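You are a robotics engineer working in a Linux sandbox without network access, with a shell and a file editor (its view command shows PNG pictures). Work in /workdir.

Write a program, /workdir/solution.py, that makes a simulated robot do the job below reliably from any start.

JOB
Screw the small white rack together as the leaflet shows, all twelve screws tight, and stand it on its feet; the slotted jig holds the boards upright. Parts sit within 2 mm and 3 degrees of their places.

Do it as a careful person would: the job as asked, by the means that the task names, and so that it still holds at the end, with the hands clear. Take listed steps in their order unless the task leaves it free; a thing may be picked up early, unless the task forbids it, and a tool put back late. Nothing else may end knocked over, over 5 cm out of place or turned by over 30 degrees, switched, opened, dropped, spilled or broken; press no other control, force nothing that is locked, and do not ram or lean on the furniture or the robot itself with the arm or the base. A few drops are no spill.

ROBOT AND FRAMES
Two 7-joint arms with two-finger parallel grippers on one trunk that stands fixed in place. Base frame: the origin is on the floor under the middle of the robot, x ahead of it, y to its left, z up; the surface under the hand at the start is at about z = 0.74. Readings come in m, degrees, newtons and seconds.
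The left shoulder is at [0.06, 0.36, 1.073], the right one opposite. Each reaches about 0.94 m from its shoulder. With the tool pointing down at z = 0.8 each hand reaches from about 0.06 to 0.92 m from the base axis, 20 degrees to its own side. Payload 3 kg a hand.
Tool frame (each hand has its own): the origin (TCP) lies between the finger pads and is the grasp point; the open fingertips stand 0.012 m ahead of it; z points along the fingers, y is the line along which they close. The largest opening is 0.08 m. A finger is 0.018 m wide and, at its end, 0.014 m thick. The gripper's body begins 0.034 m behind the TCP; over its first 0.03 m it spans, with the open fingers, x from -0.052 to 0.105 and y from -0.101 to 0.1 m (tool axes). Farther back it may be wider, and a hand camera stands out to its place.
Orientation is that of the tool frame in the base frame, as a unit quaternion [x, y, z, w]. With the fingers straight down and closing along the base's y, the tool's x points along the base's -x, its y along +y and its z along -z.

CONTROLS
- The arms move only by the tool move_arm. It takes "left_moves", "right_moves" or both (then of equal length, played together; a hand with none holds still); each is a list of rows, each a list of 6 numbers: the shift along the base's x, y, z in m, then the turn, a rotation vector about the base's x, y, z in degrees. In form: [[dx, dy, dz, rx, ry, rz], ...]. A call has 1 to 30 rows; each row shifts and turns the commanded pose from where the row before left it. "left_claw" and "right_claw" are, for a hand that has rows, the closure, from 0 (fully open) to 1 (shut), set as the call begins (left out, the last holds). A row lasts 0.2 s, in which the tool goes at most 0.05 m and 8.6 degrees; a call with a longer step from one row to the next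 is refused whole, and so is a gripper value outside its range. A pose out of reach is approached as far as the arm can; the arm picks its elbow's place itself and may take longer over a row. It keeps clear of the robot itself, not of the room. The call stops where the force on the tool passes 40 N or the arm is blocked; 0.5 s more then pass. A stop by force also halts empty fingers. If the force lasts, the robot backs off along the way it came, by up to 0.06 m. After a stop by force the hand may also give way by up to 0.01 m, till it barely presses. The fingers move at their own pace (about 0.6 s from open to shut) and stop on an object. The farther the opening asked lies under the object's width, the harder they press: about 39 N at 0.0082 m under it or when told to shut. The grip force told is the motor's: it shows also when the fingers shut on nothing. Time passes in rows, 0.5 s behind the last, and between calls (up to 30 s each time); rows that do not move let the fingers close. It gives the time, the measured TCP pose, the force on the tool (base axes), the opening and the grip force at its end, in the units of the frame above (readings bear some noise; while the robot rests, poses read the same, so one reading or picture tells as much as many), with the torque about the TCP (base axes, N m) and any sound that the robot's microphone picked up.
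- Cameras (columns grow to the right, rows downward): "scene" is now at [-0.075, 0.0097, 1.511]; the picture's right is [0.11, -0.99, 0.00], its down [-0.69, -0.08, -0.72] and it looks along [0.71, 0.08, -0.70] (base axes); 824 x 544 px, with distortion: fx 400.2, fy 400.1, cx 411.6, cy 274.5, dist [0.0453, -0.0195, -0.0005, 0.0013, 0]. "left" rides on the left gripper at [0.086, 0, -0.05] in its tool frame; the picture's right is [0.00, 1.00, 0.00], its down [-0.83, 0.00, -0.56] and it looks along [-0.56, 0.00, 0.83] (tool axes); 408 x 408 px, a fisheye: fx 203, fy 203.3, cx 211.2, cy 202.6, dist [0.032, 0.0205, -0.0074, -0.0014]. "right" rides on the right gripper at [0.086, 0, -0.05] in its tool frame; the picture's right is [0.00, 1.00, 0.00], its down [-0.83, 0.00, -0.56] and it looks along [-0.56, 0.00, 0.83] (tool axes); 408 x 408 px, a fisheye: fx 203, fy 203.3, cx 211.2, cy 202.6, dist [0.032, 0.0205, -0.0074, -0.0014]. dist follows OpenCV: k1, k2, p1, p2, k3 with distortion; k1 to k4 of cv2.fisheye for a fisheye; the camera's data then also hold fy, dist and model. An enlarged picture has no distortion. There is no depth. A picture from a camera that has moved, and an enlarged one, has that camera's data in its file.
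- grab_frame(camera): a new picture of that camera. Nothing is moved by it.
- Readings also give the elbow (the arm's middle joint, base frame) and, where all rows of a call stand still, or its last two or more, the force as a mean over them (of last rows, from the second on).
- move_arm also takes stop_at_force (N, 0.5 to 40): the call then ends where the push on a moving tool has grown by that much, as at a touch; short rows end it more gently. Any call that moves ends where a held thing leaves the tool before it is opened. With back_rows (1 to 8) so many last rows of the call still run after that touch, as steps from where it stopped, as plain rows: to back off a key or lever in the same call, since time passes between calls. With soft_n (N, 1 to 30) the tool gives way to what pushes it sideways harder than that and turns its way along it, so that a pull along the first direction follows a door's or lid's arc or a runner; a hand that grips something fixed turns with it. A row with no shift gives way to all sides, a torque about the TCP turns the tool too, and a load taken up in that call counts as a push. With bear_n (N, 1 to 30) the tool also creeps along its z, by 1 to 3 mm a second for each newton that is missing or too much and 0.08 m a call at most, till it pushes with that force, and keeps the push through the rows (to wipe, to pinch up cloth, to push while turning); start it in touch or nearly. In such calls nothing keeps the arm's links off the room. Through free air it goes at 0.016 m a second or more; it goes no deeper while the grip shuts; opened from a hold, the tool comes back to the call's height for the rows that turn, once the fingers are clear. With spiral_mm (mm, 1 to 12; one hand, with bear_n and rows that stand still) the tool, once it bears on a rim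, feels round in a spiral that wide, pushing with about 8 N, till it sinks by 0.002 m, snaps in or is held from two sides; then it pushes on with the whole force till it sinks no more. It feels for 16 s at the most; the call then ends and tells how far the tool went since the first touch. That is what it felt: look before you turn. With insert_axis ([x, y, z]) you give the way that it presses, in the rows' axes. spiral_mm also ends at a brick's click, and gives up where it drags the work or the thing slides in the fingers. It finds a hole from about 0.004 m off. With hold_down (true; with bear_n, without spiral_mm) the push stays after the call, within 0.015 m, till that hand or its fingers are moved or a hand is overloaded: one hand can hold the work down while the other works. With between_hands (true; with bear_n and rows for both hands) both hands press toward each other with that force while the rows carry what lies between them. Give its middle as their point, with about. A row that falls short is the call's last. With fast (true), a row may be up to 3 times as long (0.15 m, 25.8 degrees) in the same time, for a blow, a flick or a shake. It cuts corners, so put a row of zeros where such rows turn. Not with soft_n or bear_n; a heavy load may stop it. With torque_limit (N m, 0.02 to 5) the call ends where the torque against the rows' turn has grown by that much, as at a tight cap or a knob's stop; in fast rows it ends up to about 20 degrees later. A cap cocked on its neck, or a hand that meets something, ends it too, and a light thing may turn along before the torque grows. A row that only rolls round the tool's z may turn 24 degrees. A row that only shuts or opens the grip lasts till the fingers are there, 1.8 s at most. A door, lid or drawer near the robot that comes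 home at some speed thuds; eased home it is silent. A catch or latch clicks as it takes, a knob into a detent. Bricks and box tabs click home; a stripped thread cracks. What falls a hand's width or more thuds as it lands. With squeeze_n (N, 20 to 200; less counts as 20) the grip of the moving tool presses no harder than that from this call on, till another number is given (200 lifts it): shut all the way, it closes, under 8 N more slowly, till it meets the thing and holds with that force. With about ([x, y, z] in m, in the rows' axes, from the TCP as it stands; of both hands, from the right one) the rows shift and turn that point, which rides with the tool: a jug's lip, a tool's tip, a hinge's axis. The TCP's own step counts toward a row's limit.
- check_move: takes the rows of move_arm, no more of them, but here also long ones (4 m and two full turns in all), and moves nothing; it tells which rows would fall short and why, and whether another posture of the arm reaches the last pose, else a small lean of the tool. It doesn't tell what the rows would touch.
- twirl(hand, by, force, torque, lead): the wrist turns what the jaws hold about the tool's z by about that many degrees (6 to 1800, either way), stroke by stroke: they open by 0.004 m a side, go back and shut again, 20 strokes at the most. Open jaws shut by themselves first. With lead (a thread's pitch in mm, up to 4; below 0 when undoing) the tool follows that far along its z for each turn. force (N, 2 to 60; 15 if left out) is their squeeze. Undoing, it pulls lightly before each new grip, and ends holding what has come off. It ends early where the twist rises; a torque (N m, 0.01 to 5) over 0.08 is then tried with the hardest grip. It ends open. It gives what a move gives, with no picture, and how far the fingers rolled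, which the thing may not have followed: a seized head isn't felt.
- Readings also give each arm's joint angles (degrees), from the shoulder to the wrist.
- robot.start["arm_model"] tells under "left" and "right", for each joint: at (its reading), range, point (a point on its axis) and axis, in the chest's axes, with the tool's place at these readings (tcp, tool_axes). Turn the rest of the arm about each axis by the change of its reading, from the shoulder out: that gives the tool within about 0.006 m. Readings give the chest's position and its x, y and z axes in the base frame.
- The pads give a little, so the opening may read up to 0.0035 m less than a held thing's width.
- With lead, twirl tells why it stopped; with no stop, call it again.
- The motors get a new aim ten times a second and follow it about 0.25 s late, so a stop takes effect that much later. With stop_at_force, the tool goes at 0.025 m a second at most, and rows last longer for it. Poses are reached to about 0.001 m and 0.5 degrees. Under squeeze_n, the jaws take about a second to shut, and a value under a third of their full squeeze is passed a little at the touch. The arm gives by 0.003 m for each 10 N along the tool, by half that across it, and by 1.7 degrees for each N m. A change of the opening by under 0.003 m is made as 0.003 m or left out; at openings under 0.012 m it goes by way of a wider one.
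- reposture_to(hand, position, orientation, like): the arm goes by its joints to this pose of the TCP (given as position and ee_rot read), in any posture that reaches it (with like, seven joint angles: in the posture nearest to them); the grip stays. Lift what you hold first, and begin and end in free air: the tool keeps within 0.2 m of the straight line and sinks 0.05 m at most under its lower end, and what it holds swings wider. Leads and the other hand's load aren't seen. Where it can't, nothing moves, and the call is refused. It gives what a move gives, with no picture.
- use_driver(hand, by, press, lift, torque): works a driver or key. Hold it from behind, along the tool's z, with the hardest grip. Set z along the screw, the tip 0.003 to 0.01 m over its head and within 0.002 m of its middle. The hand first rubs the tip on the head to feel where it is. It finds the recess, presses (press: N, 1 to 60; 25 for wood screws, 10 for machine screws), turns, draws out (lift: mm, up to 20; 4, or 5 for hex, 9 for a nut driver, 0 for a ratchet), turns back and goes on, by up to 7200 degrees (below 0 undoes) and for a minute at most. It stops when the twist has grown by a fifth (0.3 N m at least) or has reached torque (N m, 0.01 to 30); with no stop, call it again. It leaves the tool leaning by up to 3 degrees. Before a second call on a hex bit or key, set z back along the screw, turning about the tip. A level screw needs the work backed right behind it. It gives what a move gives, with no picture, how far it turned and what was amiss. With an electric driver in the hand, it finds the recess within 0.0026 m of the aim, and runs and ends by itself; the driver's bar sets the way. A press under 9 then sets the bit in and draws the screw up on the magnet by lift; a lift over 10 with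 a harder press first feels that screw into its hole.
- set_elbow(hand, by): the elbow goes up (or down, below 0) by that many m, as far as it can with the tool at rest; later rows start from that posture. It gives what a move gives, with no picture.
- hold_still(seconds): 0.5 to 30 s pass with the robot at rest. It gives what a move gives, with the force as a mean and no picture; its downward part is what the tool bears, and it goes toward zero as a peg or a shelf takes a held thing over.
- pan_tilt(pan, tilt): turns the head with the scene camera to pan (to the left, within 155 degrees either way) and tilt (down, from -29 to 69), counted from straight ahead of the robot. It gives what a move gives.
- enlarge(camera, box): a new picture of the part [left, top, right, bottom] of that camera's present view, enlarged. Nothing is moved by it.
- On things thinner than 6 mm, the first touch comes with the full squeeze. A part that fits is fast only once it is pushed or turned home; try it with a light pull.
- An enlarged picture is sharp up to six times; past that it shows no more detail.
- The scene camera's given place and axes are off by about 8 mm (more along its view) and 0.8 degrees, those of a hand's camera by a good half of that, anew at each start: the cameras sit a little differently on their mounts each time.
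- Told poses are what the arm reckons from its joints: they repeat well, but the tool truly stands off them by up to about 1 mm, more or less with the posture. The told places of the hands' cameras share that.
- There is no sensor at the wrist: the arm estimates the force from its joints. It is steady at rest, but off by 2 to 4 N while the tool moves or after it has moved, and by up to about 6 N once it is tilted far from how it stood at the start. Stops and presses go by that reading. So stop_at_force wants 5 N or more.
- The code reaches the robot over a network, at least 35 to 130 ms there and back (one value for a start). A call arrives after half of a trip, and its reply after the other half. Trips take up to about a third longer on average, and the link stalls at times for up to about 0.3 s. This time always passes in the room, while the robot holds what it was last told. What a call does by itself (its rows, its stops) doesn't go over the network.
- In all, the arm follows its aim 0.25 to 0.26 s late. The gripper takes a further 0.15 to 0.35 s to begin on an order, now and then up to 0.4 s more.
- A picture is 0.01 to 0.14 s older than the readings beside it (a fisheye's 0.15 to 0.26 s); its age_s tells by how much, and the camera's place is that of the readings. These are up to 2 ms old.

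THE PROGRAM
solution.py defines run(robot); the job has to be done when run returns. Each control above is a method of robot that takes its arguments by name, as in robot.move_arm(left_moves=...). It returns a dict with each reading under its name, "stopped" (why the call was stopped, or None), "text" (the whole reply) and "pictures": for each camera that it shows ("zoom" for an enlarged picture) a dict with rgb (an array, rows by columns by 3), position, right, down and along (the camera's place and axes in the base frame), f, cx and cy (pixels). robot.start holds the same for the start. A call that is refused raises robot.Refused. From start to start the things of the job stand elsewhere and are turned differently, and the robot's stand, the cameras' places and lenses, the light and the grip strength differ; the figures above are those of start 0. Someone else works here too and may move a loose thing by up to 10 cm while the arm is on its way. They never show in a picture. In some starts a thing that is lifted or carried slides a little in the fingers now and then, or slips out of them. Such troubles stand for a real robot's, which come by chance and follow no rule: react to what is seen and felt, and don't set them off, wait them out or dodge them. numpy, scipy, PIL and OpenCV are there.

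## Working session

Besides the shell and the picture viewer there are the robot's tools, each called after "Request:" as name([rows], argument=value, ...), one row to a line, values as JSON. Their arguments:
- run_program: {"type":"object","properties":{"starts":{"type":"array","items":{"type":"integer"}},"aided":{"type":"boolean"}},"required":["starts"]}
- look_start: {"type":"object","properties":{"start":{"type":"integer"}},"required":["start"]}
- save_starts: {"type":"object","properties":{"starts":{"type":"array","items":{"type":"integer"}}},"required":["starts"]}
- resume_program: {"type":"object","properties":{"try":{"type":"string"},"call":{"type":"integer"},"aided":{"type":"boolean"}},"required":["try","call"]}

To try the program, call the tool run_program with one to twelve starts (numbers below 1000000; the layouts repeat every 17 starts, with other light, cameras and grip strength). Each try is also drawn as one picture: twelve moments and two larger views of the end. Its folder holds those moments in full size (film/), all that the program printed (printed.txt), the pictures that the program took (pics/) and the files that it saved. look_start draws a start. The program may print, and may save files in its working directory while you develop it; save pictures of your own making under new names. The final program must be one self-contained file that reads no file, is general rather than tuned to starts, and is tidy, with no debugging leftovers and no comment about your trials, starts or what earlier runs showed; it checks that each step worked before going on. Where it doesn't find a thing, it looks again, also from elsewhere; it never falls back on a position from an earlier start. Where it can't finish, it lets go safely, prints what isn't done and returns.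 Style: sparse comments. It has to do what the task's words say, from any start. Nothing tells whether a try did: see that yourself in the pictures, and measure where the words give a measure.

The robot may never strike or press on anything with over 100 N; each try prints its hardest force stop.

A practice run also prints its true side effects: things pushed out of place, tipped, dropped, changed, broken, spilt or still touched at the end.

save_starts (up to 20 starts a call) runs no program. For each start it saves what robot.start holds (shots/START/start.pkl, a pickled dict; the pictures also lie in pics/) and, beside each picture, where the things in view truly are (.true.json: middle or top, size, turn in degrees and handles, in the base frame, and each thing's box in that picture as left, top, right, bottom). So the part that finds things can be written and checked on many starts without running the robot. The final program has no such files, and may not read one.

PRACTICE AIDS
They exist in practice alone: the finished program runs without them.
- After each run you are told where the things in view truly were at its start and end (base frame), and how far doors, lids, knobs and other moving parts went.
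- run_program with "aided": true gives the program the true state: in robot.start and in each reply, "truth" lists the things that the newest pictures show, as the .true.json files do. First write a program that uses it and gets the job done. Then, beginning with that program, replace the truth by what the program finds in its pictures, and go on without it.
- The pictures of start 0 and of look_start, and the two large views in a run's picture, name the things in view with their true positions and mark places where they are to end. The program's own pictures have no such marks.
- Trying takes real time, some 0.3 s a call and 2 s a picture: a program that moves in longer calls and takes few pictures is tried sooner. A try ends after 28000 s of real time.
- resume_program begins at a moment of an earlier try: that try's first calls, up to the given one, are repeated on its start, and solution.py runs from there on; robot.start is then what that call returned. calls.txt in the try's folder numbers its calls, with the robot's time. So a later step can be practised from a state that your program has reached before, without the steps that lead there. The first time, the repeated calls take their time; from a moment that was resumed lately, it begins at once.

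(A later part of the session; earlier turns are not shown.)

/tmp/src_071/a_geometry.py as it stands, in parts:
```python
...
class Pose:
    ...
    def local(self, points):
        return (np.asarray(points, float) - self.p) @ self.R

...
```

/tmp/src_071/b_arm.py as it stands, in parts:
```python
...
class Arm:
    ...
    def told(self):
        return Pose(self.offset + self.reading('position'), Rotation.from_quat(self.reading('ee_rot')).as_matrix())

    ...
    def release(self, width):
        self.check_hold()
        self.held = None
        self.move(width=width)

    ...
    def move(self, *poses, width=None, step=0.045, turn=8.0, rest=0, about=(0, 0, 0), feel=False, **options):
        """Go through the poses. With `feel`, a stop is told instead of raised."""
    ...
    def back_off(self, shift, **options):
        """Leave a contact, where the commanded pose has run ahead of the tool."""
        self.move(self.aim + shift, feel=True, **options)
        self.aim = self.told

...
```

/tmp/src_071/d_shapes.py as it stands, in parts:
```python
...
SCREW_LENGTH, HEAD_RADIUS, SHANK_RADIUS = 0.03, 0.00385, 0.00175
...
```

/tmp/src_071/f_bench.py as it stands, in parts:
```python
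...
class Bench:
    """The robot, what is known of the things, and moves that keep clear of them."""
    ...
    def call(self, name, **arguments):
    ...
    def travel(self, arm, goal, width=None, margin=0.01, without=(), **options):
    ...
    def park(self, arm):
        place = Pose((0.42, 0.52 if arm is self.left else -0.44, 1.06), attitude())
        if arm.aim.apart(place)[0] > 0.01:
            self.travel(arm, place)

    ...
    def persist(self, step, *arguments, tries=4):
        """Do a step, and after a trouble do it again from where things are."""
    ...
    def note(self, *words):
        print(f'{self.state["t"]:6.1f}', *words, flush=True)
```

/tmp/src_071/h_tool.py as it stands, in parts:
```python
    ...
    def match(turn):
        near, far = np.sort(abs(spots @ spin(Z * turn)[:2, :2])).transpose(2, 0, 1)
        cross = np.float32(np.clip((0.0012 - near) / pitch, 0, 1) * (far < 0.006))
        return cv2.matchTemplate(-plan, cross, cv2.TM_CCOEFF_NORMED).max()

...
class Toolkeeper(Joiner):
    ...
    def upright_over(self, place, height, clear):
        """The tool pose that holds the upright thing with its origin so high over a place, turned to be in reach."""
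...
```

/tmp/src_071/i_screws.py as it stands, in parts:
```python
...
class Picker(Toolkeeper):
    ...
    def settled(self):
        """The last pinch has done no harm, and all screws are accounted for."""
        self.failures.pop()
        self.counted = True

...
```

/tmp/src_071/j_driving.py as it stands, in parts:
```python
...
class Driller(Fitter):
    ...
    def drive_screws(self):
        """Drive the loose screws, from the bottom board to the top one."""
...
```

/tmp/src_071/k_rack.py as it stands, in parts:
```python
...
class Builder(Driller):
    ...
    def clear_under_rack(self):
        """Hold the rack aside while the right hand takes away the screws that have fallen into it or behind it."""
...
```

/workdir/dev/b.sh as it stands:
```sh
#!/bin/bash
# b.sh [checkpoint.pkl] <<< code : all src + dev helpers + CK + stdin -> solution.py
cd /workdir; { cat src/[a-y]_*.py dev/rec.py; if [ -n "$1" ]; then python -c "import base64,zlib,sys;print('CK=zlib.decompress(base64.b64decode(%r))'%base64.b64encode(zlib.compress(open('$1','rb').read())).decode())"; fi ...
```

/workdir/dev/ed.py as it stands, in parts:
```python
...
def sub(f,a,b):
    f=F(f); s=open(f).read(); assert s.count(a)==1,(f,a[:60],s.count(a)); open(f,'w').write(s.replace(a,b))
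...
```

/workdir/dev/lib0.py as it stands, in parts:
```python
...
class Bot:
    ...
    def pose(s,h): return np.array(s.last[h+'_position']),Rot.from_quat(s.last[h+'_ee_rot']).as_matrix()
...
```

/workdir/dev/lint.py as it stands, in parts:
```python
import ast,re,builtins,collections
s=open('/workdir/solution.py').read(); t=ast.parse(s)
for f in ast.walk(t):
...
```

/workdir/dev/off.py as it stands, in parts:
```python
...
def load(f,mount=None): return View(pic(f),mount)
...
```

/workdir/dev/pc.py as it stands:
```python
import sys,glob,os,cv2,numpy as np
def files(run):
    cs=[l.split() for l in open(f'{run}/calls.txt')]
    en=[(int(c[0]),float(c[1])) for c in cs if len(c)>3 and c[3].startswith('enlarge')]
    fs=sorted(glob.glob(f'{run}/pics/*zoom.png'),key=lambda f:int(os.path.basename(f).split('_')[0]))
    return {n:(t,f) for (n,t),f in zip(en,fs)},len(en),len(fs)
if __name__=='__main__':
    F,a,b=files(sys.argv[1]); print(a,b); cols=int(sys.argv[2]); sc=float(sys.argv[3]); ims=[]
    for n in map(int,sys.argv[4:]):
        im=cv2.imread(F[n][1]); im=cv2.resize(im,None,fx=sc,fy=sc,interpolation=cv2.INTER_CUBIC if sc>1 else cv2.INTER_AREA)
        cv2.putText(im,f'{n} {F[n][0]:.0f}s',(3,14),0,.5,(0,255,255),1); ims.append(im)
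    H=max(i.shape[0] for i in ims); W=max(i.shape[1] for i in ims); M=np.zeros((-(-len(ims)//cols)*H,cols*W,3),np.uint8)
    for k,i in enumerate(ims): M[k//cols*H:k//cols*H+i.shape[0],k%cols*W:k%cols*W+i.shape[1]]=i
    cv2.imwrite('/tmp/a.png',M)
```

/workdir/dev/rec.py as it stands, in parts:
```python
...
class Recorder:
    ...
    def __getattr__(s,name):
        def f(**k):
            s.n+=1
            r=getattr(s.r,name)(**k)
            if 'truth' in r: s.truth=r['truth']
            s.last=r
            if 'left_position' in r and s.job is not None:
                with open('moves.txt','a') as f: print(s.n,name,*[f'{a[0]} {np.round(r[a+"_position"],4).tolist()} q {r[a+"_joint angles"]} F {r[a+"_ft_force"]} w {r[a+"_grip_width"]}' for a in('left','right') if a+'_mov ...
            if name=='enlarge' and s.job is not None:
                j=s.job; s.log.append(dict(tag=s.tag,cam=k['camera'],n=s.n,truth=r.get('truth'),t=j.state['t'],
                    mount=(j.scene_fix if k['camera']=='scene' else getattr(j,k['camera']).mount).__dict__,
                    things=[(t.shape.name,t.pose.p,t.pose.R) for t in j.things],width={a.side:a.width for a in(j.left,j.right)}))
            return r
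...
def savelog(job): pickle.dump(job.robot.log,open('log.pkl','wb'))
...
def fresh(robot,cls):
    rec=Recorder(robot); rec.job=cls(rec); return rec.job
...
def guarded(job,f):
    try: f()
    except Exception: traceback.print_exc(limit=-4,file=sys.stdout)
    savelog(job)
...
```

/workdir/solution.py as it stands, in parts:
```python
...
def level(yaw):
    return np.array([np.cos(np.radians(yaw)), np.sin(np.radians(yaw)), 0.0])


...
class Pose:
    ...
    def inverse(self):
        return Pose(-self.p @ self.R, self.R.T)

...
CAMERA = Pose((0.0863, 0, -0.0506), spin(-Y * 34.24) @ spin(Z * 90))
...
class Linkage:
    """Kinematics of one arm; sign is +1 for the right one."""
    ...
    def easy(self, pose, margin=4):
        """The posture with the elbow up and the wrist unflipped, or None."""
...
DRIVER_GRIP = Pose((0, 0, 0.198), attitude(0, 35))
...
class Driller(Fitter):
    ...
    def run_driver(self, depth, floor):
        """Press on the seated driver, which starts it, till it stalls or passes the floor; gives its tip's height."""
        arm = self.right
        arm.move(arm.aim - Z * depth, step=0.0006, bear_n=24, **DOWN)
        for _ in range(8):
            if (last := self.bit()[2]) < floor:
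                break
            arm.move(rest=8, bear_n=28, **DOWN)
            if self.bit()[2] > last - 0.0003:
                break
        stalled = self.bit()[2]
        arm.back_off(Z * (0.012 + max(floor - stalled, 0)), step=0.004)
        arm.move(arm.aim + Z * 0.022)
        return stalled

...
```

```bash
cd /workdir; grep -c "fell short" runs/0[5-7]*/printed.txt | grep -v ":0"; grep -h "fell short" runs/0[56]*/printed.txt runs/070*/printed.txt | head; OMP_NUM_THREADS=1 python3 - <<'E'
import sys,json
sys.path.insert(0,'dev')
from pc import files
exec(open('solution.py').read())
np.set_printoptions(suppress=True,precision=4)
F,a,b=files('runs/071_start177'); L=Linkage(1)
for n in (823,844,846,953,1560,1586,1701,1705):
    d=json.load(open(F[n][1].replace('.png','.json')))
    tool=Pose(d['position'],Rotation.from_matrix(np.c_[d['right'],d['down'],d['along']]).as_matrix())@CAMERA.inverse()
    print(n,tool.p,Rotation.from_matrix(tool.R).as_quat(),'tip',(tool@DRIVER_GRIP.inverse()).p)
    for dz in (0,0.012,0.034):
        q=L.easy(tool+Z*dz,0); print('    ',dz,None if q is None else q.round(1))
print('far left screw at the end', np.array([0.72,0.133])+0.028*level(-20)[:2])
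E
awk '$1>=1703' runs/071_start177/calls.txt | tr '\n' '|'; cat dev/rec.py | head -40
```

```text
runs/050_start59/printed.txt:1
runs/050_start63/printed.txt:1
runs/053_start87/printed.txt:1
runs/062_start132/printed.txt:4
runs/062_start137/printed.txt:1
runs/069_start158/printed.txt:1
runs/071_start177/printed.txt:14
<run_path>.Failure: the right arm fell short by 15 mm, 1 degrees
<run_path>.Failure: the left arm fell short by 12 mm, 1 degrees
<run_path>.Failure: the left arm fell short by 13 mm, 1 degrees
661 s: the left arm fell short by 12 mm, 1 degrees; trying again
666 s: the left arm fell short by 12 mm, 1 degrees; trying again
700 s: the left arm fell short by 13 mm, 1 degrees; trying again
Stopped: the left arm fell short by 12 mm, 1 degrees. Not done: lay the first frame on them; screw it down; turn the rack over and put the jig back; lay the second frame on the boards; screw that down; stand the rack on its feet; put the screw holder back; see that the rack stands
808 s: the left arm fell short by 12 mm, 1 degrees; trying again
2296 s: the right arm fell short by 12 mm, 1 degrees; trying again
823 [0.7745 0.0358 1.1571] [-0.1569  0.9339  0.0484  0.3175] tip [0.7831 0.0368 0.9593]
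     0 [ 31.2  30.5  -1.9  76.5 -10.2  36.6  17. ]
     0.012 [ 30.5  30.3  -0.9  75.  -10.7  38.3  17. ]
     0.034 [31.1 30.1 -1.6 72.1 -9.6 41.3 16. ]
844 [0.7514 0.1024 1.1569] [-0.1557  0.9325  0.0514  0.3217] tip [0.7616 0.105  0.9592]
     0 [ 35.   34.3   0.   70.3 -15.8  39.7  25. ]
     0.012 [ 35.9  34.2  -1.2  68.8 -14.5  41.2  24. ]
     0.034 [ 36.   34.2  -1.2  65.5 -13.7  44.3  23. ]
846 [0.7524 0.1024 1.1296] [-0.1557  0.9325  0.0513  0.3218] tip [0.7626 0.105  0.9319]
     0 [ 35.2  35.   -0.6  73.  -16.4  36.2  26. ]
     0.012 [ 36.   34.7  -1.6  71.8 -15.1  37.6  25. ]
     0.034 [ 36.1  34.4  -1.5  69.1 -14.3  40.5  24. ]
953 [0.7527 0.1026 1.1551] [-0.1497  0.9269  0.0532  0.3399] tip [0.7701 0.1077 0.958 ]
     0 [ 36.   33.7  -1.6  72.4 -17.   36.1  27. ]
     0.012 [ 36.7  33.6  -2.5  71.  -15.8  37.6  26. ]
     0.034 [ 36.6  33.5  -2.1  68.  -15.2  40.6  25. ]
1560 [0.7427 0.1229 1.1652] [-0.1629  0.9377  0.0489  0.3028] tip [0.7456 0.1225 0.9672]
     0 [ 36.7  36.8   0.   63.9 -14.4  45.8  24. ]
     0.012 [ 37.7  36.9  -1.4  62.  -12.9  47.4  23. ]
     0.034 [ 38.   37.5  -1.7  57.9 -12.   50.9  22. ]
1586 [0.7431 0.1222 1.1355] [-0.1635  0.9366  0.0461  0.3066] tip [0.7476 0.1209 0.9375]
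     0 [ 37.8  36.7  -1.8  68.5 -14.6  41.1  25. ]
     0.012 [ 36.9  36.6  -0.4  66.9 -15.4  42.8  25. ]
     0.034 [ 37.   36.6  -0.4  63.8 -14.6  45.9  24. ]
1701 [0.7446 0.1236 1.1609] [-0.1637  0.9278  0.0553  0.3306] tip [0.7586 0.1275 0.9634]
     0 [ 38.2  35.5  -2.5  68.4 -14.8  39.3  25. ]
     0.012 [ 37.2  35.4  -1.   66.7 -15.6  41.1  25. ]
     0.034 [ 37.2  35.5  -0.7  63.3 -15.   44.3  24. ]
1705 [0.7446 0.1244 1.134 ] [-0.1595  0.9285  0.0539  0.3309] tip [0.7586 0.1282 0.9365]
     0 [ 36.9  36.1  -0.7  71.1 -18.   36.4  28. ]
     0.012 [ 37.5  35.8  -1.5  69.8 -16.7  37.8  27. ]
     0.034 [ 37.4  35.6  -1.1  67.  -16.1  40.8  26. ]
far left screw at the end [0.7463 0.1234]
1703 2288.1 s enlarge|1704 2289.3 s move_arm|1705 2289.4 s enlarge|1706 2291.9 s move_arm|1707 2292.7 s move_arm|1708 2294.9 s move_arm|1709 2296.3 s move_arm|1710 2297.1 s move_arm|1711 2300.7 s move_arm|1712 2300.8 s enlarge|1713 2302.9 s move_arm|1714 2303.0 s enlarge|1715 2304.2 s move_arm|1716 2304.3 s enlarge|1717 2305.5 s move_arm|1718 2309.8 s move_arm|1719 2311.0 s move_arm|1720 2312.7 s move_arm|1721 2315.8 s move_arm|
import pickle,time,io,sys,types,base64,zlib,traceback
np.set_printoptions(precision=4,suppress=True,linewidth=170)
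class Recorder:
    """dev only: keeps pictures, with tags, and truth"""
    def __init__(s,robot,n=0): s.r=robot; s.start=robot.start; s.Refused=robot.Refused; s.log=[]; s.tag=''; s.truth=[]; s.n=n; s.job=None
    def __getattr__(s,name):
        def f(**k):
            s.n+=1
            r=getattr(s.r,name)(**k)
            if 'truth' in r: s.truth=r['truth']
            s.last=r
            if 'left_position' in r and s.job is not None:
                with open('moves.txt','a') as f: print(s.n,name,*[f'{a[0]} {np.round(r[a+"_position"],4).tolist()} q {r[a+"_joint angles"]} F {r[a+"_ft_force"]} w {r[a+"_grip_width"]}' for a in('left','right') if a+'_moves' in k or k.get('hand')==a],str(r.get('stopped') or '')[:110],r.get('sound') or '',file=f)
            if name=='enlarge' and s.job is not None:
                j=s.job; s.log.append(dict(tag=s.tag,cam=k['camera'],n=s.n,truth=r.get('truth'),t=j.state['t'],
                    mount=(j.scene_fix if k['camera']=='scene' else getattr(j,k['camera']).mount).__dict__,
                    things=[(t.shape.name,t.pose.p,t.pose.R) for t in j.things],width={a.side:a.width for a in(j.left,j.right)}))
            return r
        return f
def _named():
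    d={k:v for k,v in globals().items() if isinstance(v,(type,Shape)) and not k.startswith('_') and (isinstance(v,Shape) or v.__module__==Pose.__module__)}
    d.update({'FRAMES0':FRAMES[0],'FRAMES1':FRAMES[1]}); return d
class _P(pickle.Pickler):
    def persistent_id(s,o):
        if isinstance(o,Recorder): return 'rec'
        return s.ids.get(id(o))
def checkpoint(job,name):
    f=io.BytesIO(); p=_P(f,2); p.ids={id(v):k for k,v in _named().items()}
    state,lens=job.state,job.lens
    job.state={k:v for k,v in state.items() if k!='pictures'}
    job.lens={c:{k:(v.shape if k=='rgb' else v) for k,v in l.items()} for c,l in lens.items()}
    p.dump((job.robot.n,job)); job.state,job.lens=state,lens
    open(f'ck_{name}.pkl','wb').write(f.getvalue()); job.note('CK',name); savelog(job)
def savelog(job): pickle.dump(job.robot.log,open('log.pkl','wb'))
def restore(robot,data):
    rec=Recorder(robot); d=_named()
    class U(pickle.Unpickler):
        def persistent_load(s,k): return rec if k=='rec' else d[k]
    rec.n,job=U(io.BytesIO(data)).load(); rec.job=job; job.__dict__.setdefault('holder_home',None)
```

```bash
cd /workdir; dev/b.sh <<'E'
def run(robot):
    j=Bench(robot); arm=j.right
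    def show(tag): print(tag,round(j.state['t'],1),((arm.told.p-arm.aim.p)*1e3).round(1),arm.told.p.round(4),arm.joints,flush=True)
    j.park(j.left)
    for p,q in (([0.7514,0.1024,1.1569],[-0.1557,0.9325,0.0514,0.3217]),([0.7427,0.1229,1.1652],[-0.1629,0.9377,0.0489,0.3028])):
        hover=Pose(p,Rotation.from_quat(q).as_matrix())
        j.travel(arm,hover-X*0.043,rest=2); j.travel(arm,hover-hover.R[:,1]*0.07,rest=2); j.travel(arm,hover,rest=2); show('hover')
        for opts in (dict(),dict(step=0.008,rest=2)):
            arm.move(hover-Z*0.036,step=0.004,rest=2); show('down')
            arm.back_off(Z*0.012,step=0.004); show('off')
            arm.move(arm.aim+Z*0.022,feel=True,**opts); show('lift'); print(j.state['text'][:120].replace('\n',' '))
            arm.move(rest=2,feel=True); show('rest')
    raise RuntimeError('test only')
E
```

```text
(no output)
```

Request:
run_program(starts=[177], aided=true)

```text
start 177: the program crashed; ended at 44 s after 28 calls; force stops 0; side effects: none; picture: runs/072_start177/film.png
truly, at the start (base frame, m): small ladder frame middle [0.722, 0.014, 0.747], turned 79.0 degrees; small shelf board middle [0.842, 0.465, 0.795], turned -2.0 degrees; small shelf board middle [0.84, 0.415, 0.795], turned -2.0 degrees; small shelf board middle [0.838, 0.365, 0.795], turned -2.0 degrees; small ladder frame middle [0.876, 0.261, 0.765], turned -177.0 degrees; shelf board insert middle [0.838, 0.34, 0.755], turned -92.0 degrees
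truly, at the end (base frame, m): small ladder frame middle [0.722, 0.014, 0.747], turned 79.0 degrees; small shelf board middle [0.842, 0.465, 0.795], turned -2.0 degrees; small shelf board middle [0.84, 0.415, 0.795], turned -2.0 degrees; small shelf board middle [0.838, 0.365, 0.795], turned -2.0 degrees; small ladder frame middle [0.876, 0.261, 0.765], turned -177.0 degrees; black screw middle [0.87, -0.181, 0.743], turned -123.0 degrees; black screw middle [0.792, -0.189, 0.743], turned 115.0 degrees; black screw middle [0.866, -0.236, 0.751], turned 138.0 degrees; slotted jig middle [0.89, 0.005, 0.76], turned -89.0 degrees
truly, parts that move: way bar (green end pushed in: it drives in; red: o slides from -5 (shut) to 5 (open) mm: 5 at the start, 5 to 5 on the way, 5 at the end
ver 11.2 [-0.5 -0.5 -0.2] [0.7509 0.1019 1.1567] [ 23.8  35.2  16.1  69.8 -28.5  41.8  31. ]
down 14.2 [ 0.2 -0.9 -0.1] [0.7516 0.1015 1.1208] [ 24.   36.   14.9  73.4 -29.8  37.4  33. ]
off 15.7 [0. 0. 0.] [0.7517 0.1021 1.1328] [ 24.   35.7  15.2  72.2 -29.3  38.8  32.2]
lift 16.4 [-0.9  0.1 -0.1] [0.7508 0.1022 1.1547] [ 24.1  35.2  15.7  70.  -28.3  41.6  31. ]
t: 16.4 left_position: [0.4207, 0.5195, 1.0599] left_ee_rot: [0.0, 1.0, 0.0, 0.0] left_ft_force: [0.7, -0.8, 0.5] left_w
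rest 17.4 [-0.8  0.  -0.1] [0.7509 0.1021 1.1547] [ 24.1  35.2  15.7  70.  -28.3  41.5  31. ]
down 20.3 [ 0.3 -0.5 -0.3] [0.7517 0.1019 1.1206] [ 24.4  35.9  14.4  73.5 -30.   37.1  32.8]
off 21.7 [0. 0. 0.] [0.7517 0.1016 1.1324] [ 24.3  35.6  14.7  72.4 -29.4  38.5  32. ]
lift 23.3 [ 0.  -0.2 -0.1] [0.7517 0.1014 1.1543] [ 24.3  35.2  15.2  70.1 -28.4  41.2  30.7]
t: 23.3 left_position: [0.4206, 0.5195, 1.0599] left_ee_rot: [0.0, 1.0, 0.0, 0.0] left_ft_force: [0.6, -0.9, 0.5] left_m
rest 24.3 [ 0.  -0.2  0. ] [0.7517 0.1014 1.1544] [ 24.3  35.2  15.2  70.2 -28.4  41.2  30.7]
hover 31.4 [-0.4  0.5 -0.1] [0.7423 0.1234 1.1651] [ 27.2  37.7  15.1  63.2 -26.6  47.7  29.3]
down 34.4 [-0.3  0.3  0.4] [0.7424 0.1232 1.1296] [ 27.   37.8  14.2  68.1 -27.6  42.9  31.2]
off 35.8 [0. 0. 0.] [0.7425 0.123  1.1416] [ 27.1  37.6  14.4  66.7 -27.1  44.3  30.5]
lift 36.6 [-0.6  0.7 -0.7] [0.7419 0.1237 1.1629] [ 27.4  37.6  14.8  63.7 -26.3  47.4  29.3]
t: 36.6 left_position: [0.4207, 0.5195, 1.0599] left_ee_rot: [0.0, 1.0, 0.0, 0.0] left_ft_force: [0.0, -1.4, 0.6] left_w
rest 37.6 [-0.4 -0.1 -0.5] [0.7421 0.1229 1.1631] [ 27.3  37.5  14.8  63.9 -26.4  47.2  29.3]
down 40.4 [-0.1  0.3  0. ] [0.7426 0.1232 1.1292] [ 25.6  38.2  16.5  67.9 -29.5  43.3  32. ]
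off 41.8 [0. 0. 0.] [0.7429 0.123  1.141 ] [ 25.6  38.   16.7  66.5 -29.   44.7  31.3]
lift 43.4 [-0.5  0.3 -0.2] [0.7424 0.1233 1.1628] [ 26.   37.9  17.   63.6 -28.2  47.6  30. ]
t: 43.4 left_position: [0.4206, 0.5195, 1.0599] left_ee_rot: [0.0, 1.0, 0.0, 0.0] left_ft_force: [0.0, -1.3, 0.5] left_m
rest 44.4 [-0.5  0.3 -0.2] [0.7424 0.1233 1.1628] [ 25.9  37.9  17.   63.6 -28.2  47.6  30. ]
Traceback (most recent call last):
  File "solution.py", line 2829, in run
    raise RuntimeError('test only')
RuntimeError: test only
```

```bash
cd /workdir; cp /tmp/solution_071.py solution.py; for r in 175 179 181 183; do python3 - $r <<'E'
import sys,json,numpy as np
sys.path.insert(0,'dev')
from pc import files
run='runs/071_start'+sys.argv[1]
cs=[l.split() for l in open(run+'/calls.txt')]; t=np.array([float(c[1]) for c in cs]); d=np.diff(t,prepend=0)
out=[]
for k in range(3,len(d)-4):
    if 2.1<d[k]<2.45 and 1.25<d[k+1]<1.6 and 0.7<d[k+2]<1.1 and all(cs[k+i][3]=='move_arm' for i in range(3)): out.append([round(x,1) for x in d[k+1:k+5]])
print(run,[list(map(float,o)) for o in out])
E
done
```

```text
runs/071_start175 [[1.3, 0.9, 1.4, 1.1], [1.3, 0.8, 1.3, 1.1], [1.3, 0.8, 1.5, 1.2], [1.3, 0.8, 1.5, 1.2]]
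runs/071_start179 [[1.5, 0.9, 1.4, 1.2], [1.4, 0.8, 1.4, 1.2], [1.4, 0.8, 1.4, 1.2], [1.3, 1.0, 1.4, 1.2], [1.4, 0.8, 1.6, 1.2], [1.4, 0.8, 1.6, 1.2], [1.4, 0.8, 1.6, 1.2], [1.4, 0.8, 1.6, 1.3], [1.4, 0.8, 1.6, 1.2], [1.5, 0.8, 1.4, 1.2], [1.4, 0.8, 1.4, 1.2]]
runs/071_start181 [[1.4, 0.8, 1.3, 1.2], [1.4, 0.7, 1.4, 1.2], [1.4, 0.8, 1.4, 1.2], [1.4, 0.9, 1.4, 1.1], [1.4, 0.7, 1.4, 1.2], [1.4, 0.8, 1.5, 1.2], [1.3, 0.8, 1.6, 1.1], [1.4, 0.8, 1.5, 1.2]]
runs/071_start183 [[1.3, 0.7, 1.4, 1.1], [1.3, 0.8, 1.3, 1.2], [1.3, 0.9, 1.4, 1.2], [1.3, 0.8, 1.5, 1.2], [1.3, 0.8, 1.5, 1.2], [1.3, 0.8, 1.3, 1.2]]
```

```bash
cd /workdir; python3 - <<'E'
import glob,re,numpy as np
np.set_printoptions(suppress=True,linewidth=200)
shown=0
for f in sorted(glob.glob('runs/05[58]_*/moves.txt')):
    rows=[]
    for l in open(f):
        m=re.match(r'(\d+) move_arm right (\[.*?\]) q (\[.*?\]) F (\[.*?\]) w (\S+)',l)
        if m: rows.append((int(m[1]),np.array(eval(m[2])),np.array(eval(m[4])),float(m[5])))
    out=[]
    for a,b,c,d in zip(rows,rows[1:],rows[2:],rows[3:]):
        if a[2][2]>18 and 0.036<a[3]<0.045 and b[2][2]<15 and c[0]==a[0]+2:
            out.append([(b[1]-a[1])[2]*1e3,(c[1]-b[1])[2]*1e3,np.linalg.norm(c[1]-b[1]-[0,0,0.022])*1e3,a[2][2],b[2][2]])
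            if shown<4: shown+=1; print([(np.round((r[1]-a[1])*1e3,1).tolist(),r[2].tolist()) for r in (a,b,c,d)])
    if out: o=np.array(out); print(f[5:18],len(o),'off, lift, error, F pressed, F after: median',np.median(o,0).round(1),'max error',o[:,2].max().round(1))
E
grep -n "back_off" src/*.py | cut -c1-150
```

```text
src/b_arm.py:175:        self.back_off(-self.aim.R[:, 2] * 0.05, step=0.012)
src/b_arm.py:220:    def back_off(self, shift, **options):
src/f_bench.py:118:            arm.back_off(unit(arm.links.shoulder - arm.aim.p) * 0.04, step=0.01, stop_at_force=8)
src/h_parts.py:66:        arm.back_off(Z * 0.04)
src/h_parts.py:98:        arm.back_off(Z * 0.04)
src/h_parts.py:175:        arm.back_off(Z * max(SLOT_DEPTH + 0.01 - short(), 0.01), step=0.005)
src/h_parts.py:197:        arm.back_off(self.jig.pose.R @ [-0.05, 0, 0.01], step=0.02)
src/h_parts.py:240:            arm.back_off(Z * 0.03, step=0.01)
src/h_tool.py:49:        self.right.back_off(-self.right.aim.R[:, 2] * 0.06, step=0.015)
src/h_tool.py:86:            arm.back_off(Z * (seat.p[2] + STAND + 0.01 - arm.told.p[2]), step=0.008)
src/i_screws.py:164:                arm.back_off(Z * 0.03, step=0.012)
src/i_screws.py:239:        arm.back_off(up * (HOVER + 0.012 * upright), step=0.012)
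src/i_screws.py:270:        self.right.back_off(Z * 0.03, step=0.012)
src/i_screws.py:299:            arm.back_off(Z * 0.03, step=0.012)
src/i_screws.py:392:        arm.back_off(Z * (near.p[2] + STAND - arm.aim.p[2]), step=0.012)
src/i_screws.py:601:            arm.back_off(Z * (depth + 0.008), step=0.005, rest=2)
src/j_driving.py:83:        arm.back_off(Z * (PROUD + 0.014), step=0.015)
src/j_driving.py:115:            arm.back_off(Z * (max(depth, 0) + 0.003), step=0.003)
src/j_driving.py:125:            arm.back_off(Z * (sunk + 0.004), step=0.002, rest=2)
src/j_driving.py:134:        arm.back_off(Z * (sunk + 0.008), step=0.002)
src/j_driving.py:149:        arm.back_off(Z * (0.012 + max(floor - stalled, 0)), step=0.004)
src/k_rack.py:24:            arm.back_off(-X * 0.1, step=0.015)
src/k_rack.py:88:            arm.back_off(Z * 0.02, step=0.008)
src/k_rack.py:91:        arm.back_off(-X * 0.1, step=0.015)
src/k_rack.py:158:            arm.back_off(-arm.aim.R[:, 2] * 0.06, step=0.015)
```

```bash
cd /workdir; ls runs/05[58]_*/moves.txt | wc -l; sed -n 600,602p runs/058_start114/moves.txt; python3 - <<'E'
import glob,re,numpy as np
np.set_printoptions(suppress=True,linewidth=200)
shown=0
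for f in sorted(glob.glob('runs/05[58]_*/moves.txt')):
    rows=[]
    for l in open(f):
        m=re.match(r'(\d+) move_arm r (\[.*?\]) q (\[.*?\]) F (\[.*?\]) w (\S+)',l)
        if m: rows.append((int(m[1]),np.array(eval(m[2])),np.array(eval(m[4])),float(m[5])))
    out=[]
    for a,b,c,d in zip(rows,rows[1:],rows[2:],rows[3:]):
        if abs(a[2][2])>18 and 0.036<a[3]<0.045 and c[1][2]-b[1][2]>0.008 and c[0]==a[0]+2:
            out.append([(b[1]-a[1])[2]*1e3,(c[1]-b[1])[2]*1e3,np.linalg.norm(c[1]-b[1]-[0,0,0.022])*1e3,a[2][2],b[2][2]])
            if shown<4: shown+=1; print([(np.round((r[1]-a[1])*1e3,1).tolist(),r[2].tolist()) for r in (a,b,c,d)])
    if out: o=np.array(out); print(f[5:18],len(o),'off, lift, error, F pressed, F after: median',np.median(o,0).round(1),'max error',o[:,2].max().round(1))
E
```

```text
24
911 move_arm r [0.5792, 0.0172, 0.9641] q [48.3, 16.0, -13.1, 124.4, -17.5, 14.6, 31.7] F [-0.1, 2.1, 2.4] w 0.0066  
912 move_arm r [0.5792, 0.0173, 0.964] q [48.3, 16.0, -13.1, 124.4, -17.5, 14.6, 31.7] F [-0.1, 2.1, 2.3] w 0.0156  
913 move_arm r [0.5794, 0.0167, 0.9936] q [47.9, 12.7, -12.4, 123.8, -16.7, 18.4, 30.3] F [-0.3, 2.6, -0.1] w 0.0156  
[([0.0, 0.0, 0.0], [1.8, 0.7, 24.2]), ([1.0, 0.0, 0.0], [2.0, 0.4, 7.2]), ([1.7, 0.0, 17.0], [0.7, 0.6, -3.8]), ([1.1, 0.0, 29.0], [1.8, 2.3, -5.3])]
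[([0.0, 0.0, 0.0], [0.5, -1.2, 26.3]), ([1.0, -1.0, 0.3], [3.1, 1.5, 5.3]), ([1.3, -0.9, 17.8], [2.9, -0.6, -4.6]), ([2.0, -2.3, 29.3], [2.2, 2.1, -4.7])]
[([0.0, 0.0, 0.0], [2.6, -0.8, 24.8]), ([0.8, -0.4, 0.0], [3.4, 0.3, 7.0]), ([1.6, -0.4, 15.9], [2.1, 1.0, -5.3]), ([3.1, -1.3, 28.5], [2.1, 0.0, -3.9])]
[([0.0, 0.0, 0.0], [2.3, -1.4, 24.7]), ([1.2, -1.3, 0.1], [1.2, 1.4, 5.5]), ([1.2, -1.1, 17.9], [1.9, 0.9, -4.3]), ([2.3, -1.0, 29.5], [2.1, 0.5, -3.9])]
055_start100/ 8 off, lift, error, F pressed, F after: median [ 0.  16.2  5.9 24.8  6.3] max error 7.8
055_start101/ 13 off, lift, error, F pressed, F after: median [ 0.  19.1  2.9 24.9  4.9] max error 6.1
055_start102/ 12 off, lift, error, F pressed, F after: median [ 0.  16.2  6.  24.5  6.6] max error 9.2
055_start103/ 12 off, lift, error, F pressed, F after: median [ 0.  18.7  3.4 24.9  5.9] max error 5.9
055_start92/m 12 off, lift, error, F pressed, F after: median [-0.1 14.9  7.1 25.   7.4] max error 9.9
055_start93/m 12 off, lift, error, F pressed, F after: median [ 0.  18.1  3.9 24.8  6.2] max error 6.0
055_start94/m 6 off, lift, error, F pressed, F after: median [ 0.1 16.2  5.9 24.4  7.4] max error 7.6
055_start95/m 13 off, lift, error, F pressed, F after: median [ 0.1 17.2  5.  24.8  6.2] max error 6.5
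055_start96/m 12 off, lift, error, F pressed, F after: median [-0.  15.4  6.6 25.   6.2] max error 8.5
055_start97/m 12 off, lift, error, F pressed, F after: median [-0.  16.9  5.1 24.5  6. ] max error 8.4
055_start98/m 13 off, lift, error, F pressed, F after: median [ 0.  16.3  5.7 25.   6.6] max error 7.6
055_start99/m 12 off, lift, error, F pressed, F after: median [ 0.  17.3  4.8 24.8  6.2] max error 7.9
058_start104/ 12 off, lift, error, F pressed, F after: median [ 0.  14.9  7.2 24.6  8. ] max error 9.7
058_start105/ 12 off, lift, error, F pressed, F after: median [-0.1 18.1  4.  24.8  4.4] max error 5.4
058_start106/ 13 off, lift, error, F pressed, F after: median [ 0.  16.7  5.7 24.9  7.2] max error 7.6
058_start107/ 13 off, lift, error, F pressed, F after: median [ 0.  16.1  5.9 24.2  6.6] max error 8.2
058_start109/ 12 off, lift, error, F pressed, F after: median [-0.1 15.8  6.2 24.7  7.8] max error 8.6
058_start110/ 12 off, lift, error, F pressed, F after: median [-0.1 18.   4.1 24.6  6.2] max error 6.6
058_start111/ 12 off, lift, error, F pressed, F after: median [ 0.  15.8  6.2 24.2  6.5] max error 7.9
058_start112/ 13 off, lift, error, F pressed, F after: median [ 0.  18.   4.2 24.7  6.3] max error 6.7
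058_start113/ 12 off, lift, error, F pressed, F after: median [ 0.  16.8  5.3 24.3  6. ] max error 8.0
058_start114/ 13 off, lift, error, F pressed, F after: median [ 0.1 17.9  4.2 24.6  6.2] max error 7.7
058_start94/m 12 off, lift, error, F pressed, F after: median [-0.1 16.1  6.1 24.1  7.8] max error 8.4
```

```bash
cd /workdir; python3 - <<'E'
exec(open('/workdir/dev/ed.py').read())
sub('j_d',"""        arm.move(arm.aim + Z * 0.022)
""","""        # The arm has given under the press, and part of this lift only takes that up.
        arm.move(arm.aim + Z * 0.022, feel=True)
""")
E
python3 dev/final.py; diff /tmp/solution_071.py solution.py; cp solution.py /tmp/solution_073.py; sed -n 40,80p dev/rec.py; grep -n "^HOLES" src/*.py; sed -n 252,305p src/i_screws.py; grep -h "CK" runs/058_start114/notes.txt runs/058_start114/printed.txt 2>/dev/null | tr '\n' '|'
```

```text
2476c2476,2477
<         arm.move(arm.aim + Z * 0.022)
---
>         # The arm has given under the press, and part of this lift only takes that up.
>         arm.move(arm.aim + Z * 0.022, feel=True)
    rec.n,job=U(io.BytesIO(data)).load(); rec.job=job; job.__dict__.setdefault('holder_home',None)
    for l in job.lens.values(): l['rgb']=np.zeros(l['rgb'],np.uint8)
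    return job
def fresh(robot,cls):
    rec=Recorder(robot); rec.job=cls(rec); return rec.job
def tru(job,word):
    for t in job.robot.truth:
        if word in t['name'] and 'size' in t: print('   T',t['name'],t['centre'],t['yaw'],t['tilt'])
def guarded(job,f):
    try: f()
    except Exception: traceback.print_exc(limit=-4,file=sys.stdout)
    savelog(job)
def trn(job,word,near,r=0.03):
    for t in job.robot.truth:
        if word in t['name'] and 'size' in t and np.linalg.norm(np.array(t['centre'])-near)<r: print('   T',t['name'],t['centre'],'tilt',t['tilt'])
def _note(self,*words):
    with open('notes.txt','a') as f: print(f'{self.state["t"]:6.1f} #{self.robot.n}',*words,file=f)
Bench.note=_note
src/d_shapes.py:16:HOLES = np.array([(u, v, 0) for u in (-PITCH, 0, PITCH) for v in (-0.028, 0.028)])
            way = heading(tool.R[:, 0] * np.sign(spine[-1, 0] - spine[0, 0]))
        held = tool(spine[k] * [1, 0, 1])
        screw.pose = Pose.flat(*held, heading(-tool.R[:, 0])) if upright else lying(held - level(way) * depths[k], way)
        arm.hold(screw, tool)
        return max(0, tool.p[2] - reach_down(tool.R) - fitted([HEAD, TIP])[:, 2].min())

    def settled(self):
        """The last pinch has done no harm, and all screws are accounted for."""
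        self.failures.pop()
        self.counted = True

    def pinching(self):
        """Shut the fingers, and tell whether something is between them."""
        self.right.move(width=0, squeeze_n=20, feel=True)
        return self.right.width > SHUT

    def let_go_of_screw(self, width):
        self.right.release(width)
        self.right.back_off(Z * 0.03, step=0.012)
        if self.pinching():
            raise Trouble('the screw clings to a finger')

    def free_lane(self, R):
        """A place on the block or else beside it for the pinched screw, and the tool's pose; R points the screw ahead."""
        arm, holder, boxes = self.right, self.holder.pose, self.obstacles()
        head, width = arm.grip.p if arm.held else Z * FINGERTIP, arm.width + 0.009
        others = sum((screw.solid for screw in self.screws if screw is not arm.held), Boxes())
        for turn, sway, lane in sorted(itertools.product((0, 180), (0.03, 0), LANES), key=lambda choice: -choice[2][2]):
            place = lying(holder(lane) + Z * HEAD_RADIUS, holder.yaw + turn)
            turned = spin(Z * (holder.yaw + turn)) @ R
            pose = Pose.holding(head, place.p, turned).at_height(self.table + lane[2] + reach_down(turned))
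            if (SCREW.solid.at(place).gap(others) > 0.008 and fingers(width).at(pose).gap(others) > 0.001
                    and self.room(arm, [pose + Z * z for z in (0.01, 0.03)], boxes, width, sway=sway) > 0.002):
                return self.rest(place), pose
        raise Trouble('there is no room for the screw on the holder')

    def empty_fingers(self):
        """Drop what the fingers hold on the block; a screw that clings to a pad is wiped off on it."""
        arm = self.right
        for tilt, lowest in ((-25, 0.016), (-30, -0.004), (25, -0.004)):
            if not self.pinching():
                return
            pose = self.free_lane(attitude(0, tilt))[1]
            self.reach(pose + Z * 0.04)
            arm.move(pose + Z * 0.016, step=0.012)
            arm.release(min(arm.width + 0.009, OPEN))
            arm.move(pose + Z * lowest, step=0.003, feel=True, stop_at_force=10)
            arm.back_off(Z * 0.03, step=0.012)

    def put_aside(self, screw, hanging):
        """Lay the pinched screw where it can be pinched directly."""
        arm = self.right
        place, pose = self.free_lane(lying(0 * X, 0).R @ arm.grip.R.T)
        self.reach(pose + Z * (0.025 + hanging))
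  82.0 #65 CK 1|  82.0 #67 CK 2| 120.1 #103 CK 3| 258.8 #183 CK 4| 311.7 #225 CK 5| 392.2 #264 CK 6| 504.2 #357 CK 7| 538.2 #393 CK 8| 990.3 #735 CK 9|1038.3 #758 CK 10|1107.0 #839 CK 11|1884.2 #1388 CK 12|1916.3 #1406 CK 13|1916.3 #1406 CK 14|1922.6 #1412 CK 15|
```

```bash
cd /workdir; dev/b.sh <<'E'
class Enough(BaseException): pass
def run(robot):
    j=fresh(robot,Builder); t0=time.time(); call=j.call
    def limited(name,**k):
        if j.robot.n>930 or time.time()-t0>39*60: raise Enough()
        return call(name,**k)
    j.call=limited
    def say(*a): print(j.robot.n,round(j.state['t']),*a,flush=True); j.note('==',*a)
    def test():
        steps=j.steps()
        for _,s,n in steps[:3]: j.persist(s,tries=n)
        if j.holder.pose.p[0]>0.81:
            for _,s,n in steps[3:9]: j.persist(s,tries=n)
            return say('first frame tight',j.tight)
        for k in (4,6,7): j.persist(steps[k][1],tries=steps[k][2])
        def some(indices):
            j.begun=set()
            for i in indices: j.persist(j.set_screw,i,tries=6)
            j.drive_screws()
        some((0,2,4))
        for k in (9,10): j.persist(steps[k][1],tries=steps[k][2])
        some((2,)); say('rack made')
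        s=j.persist(j.take_screw); f=j.frame.pose.p
        place=f+([0.078,-0.05,0] if j.holder.pose.p[1]<-0.28 else [0.01,-0.05,0])
        j.travel(j.right,j.upright_over(place,SCREW_LENGTH+0.02,0.033),margin=0.005); j.right.move(j.right.aim-Z*0.03,step=0.008,rest=2)
        j.right.release(0.016); j.right.back_off(Z*0.03); j.things.remove(s); j.settled(); say('dropped at',place)
        free=j.free_up
        def only(screws,insist=True):
            far=[s for s in screws if j.holder.pose.local(s.pose.p)[1]>0.15]; say('awkward',len(screws),[s.pose.p for s in far],'of',len(j.screws))
            return free(far,insist)
        j.free_up=only; j.clear_under_rack(); j.free_up=free; say('cleared')
        j.persist(j.set_screw,3,tries=4); say('set again')
        j.drive_screws(); say('tight',j.tight)
    try: guarded(j,test)
    except Enough: say('enough'); savelog(j)
    raise RuntimeError('test only')
E
```

```text
(no output)
```

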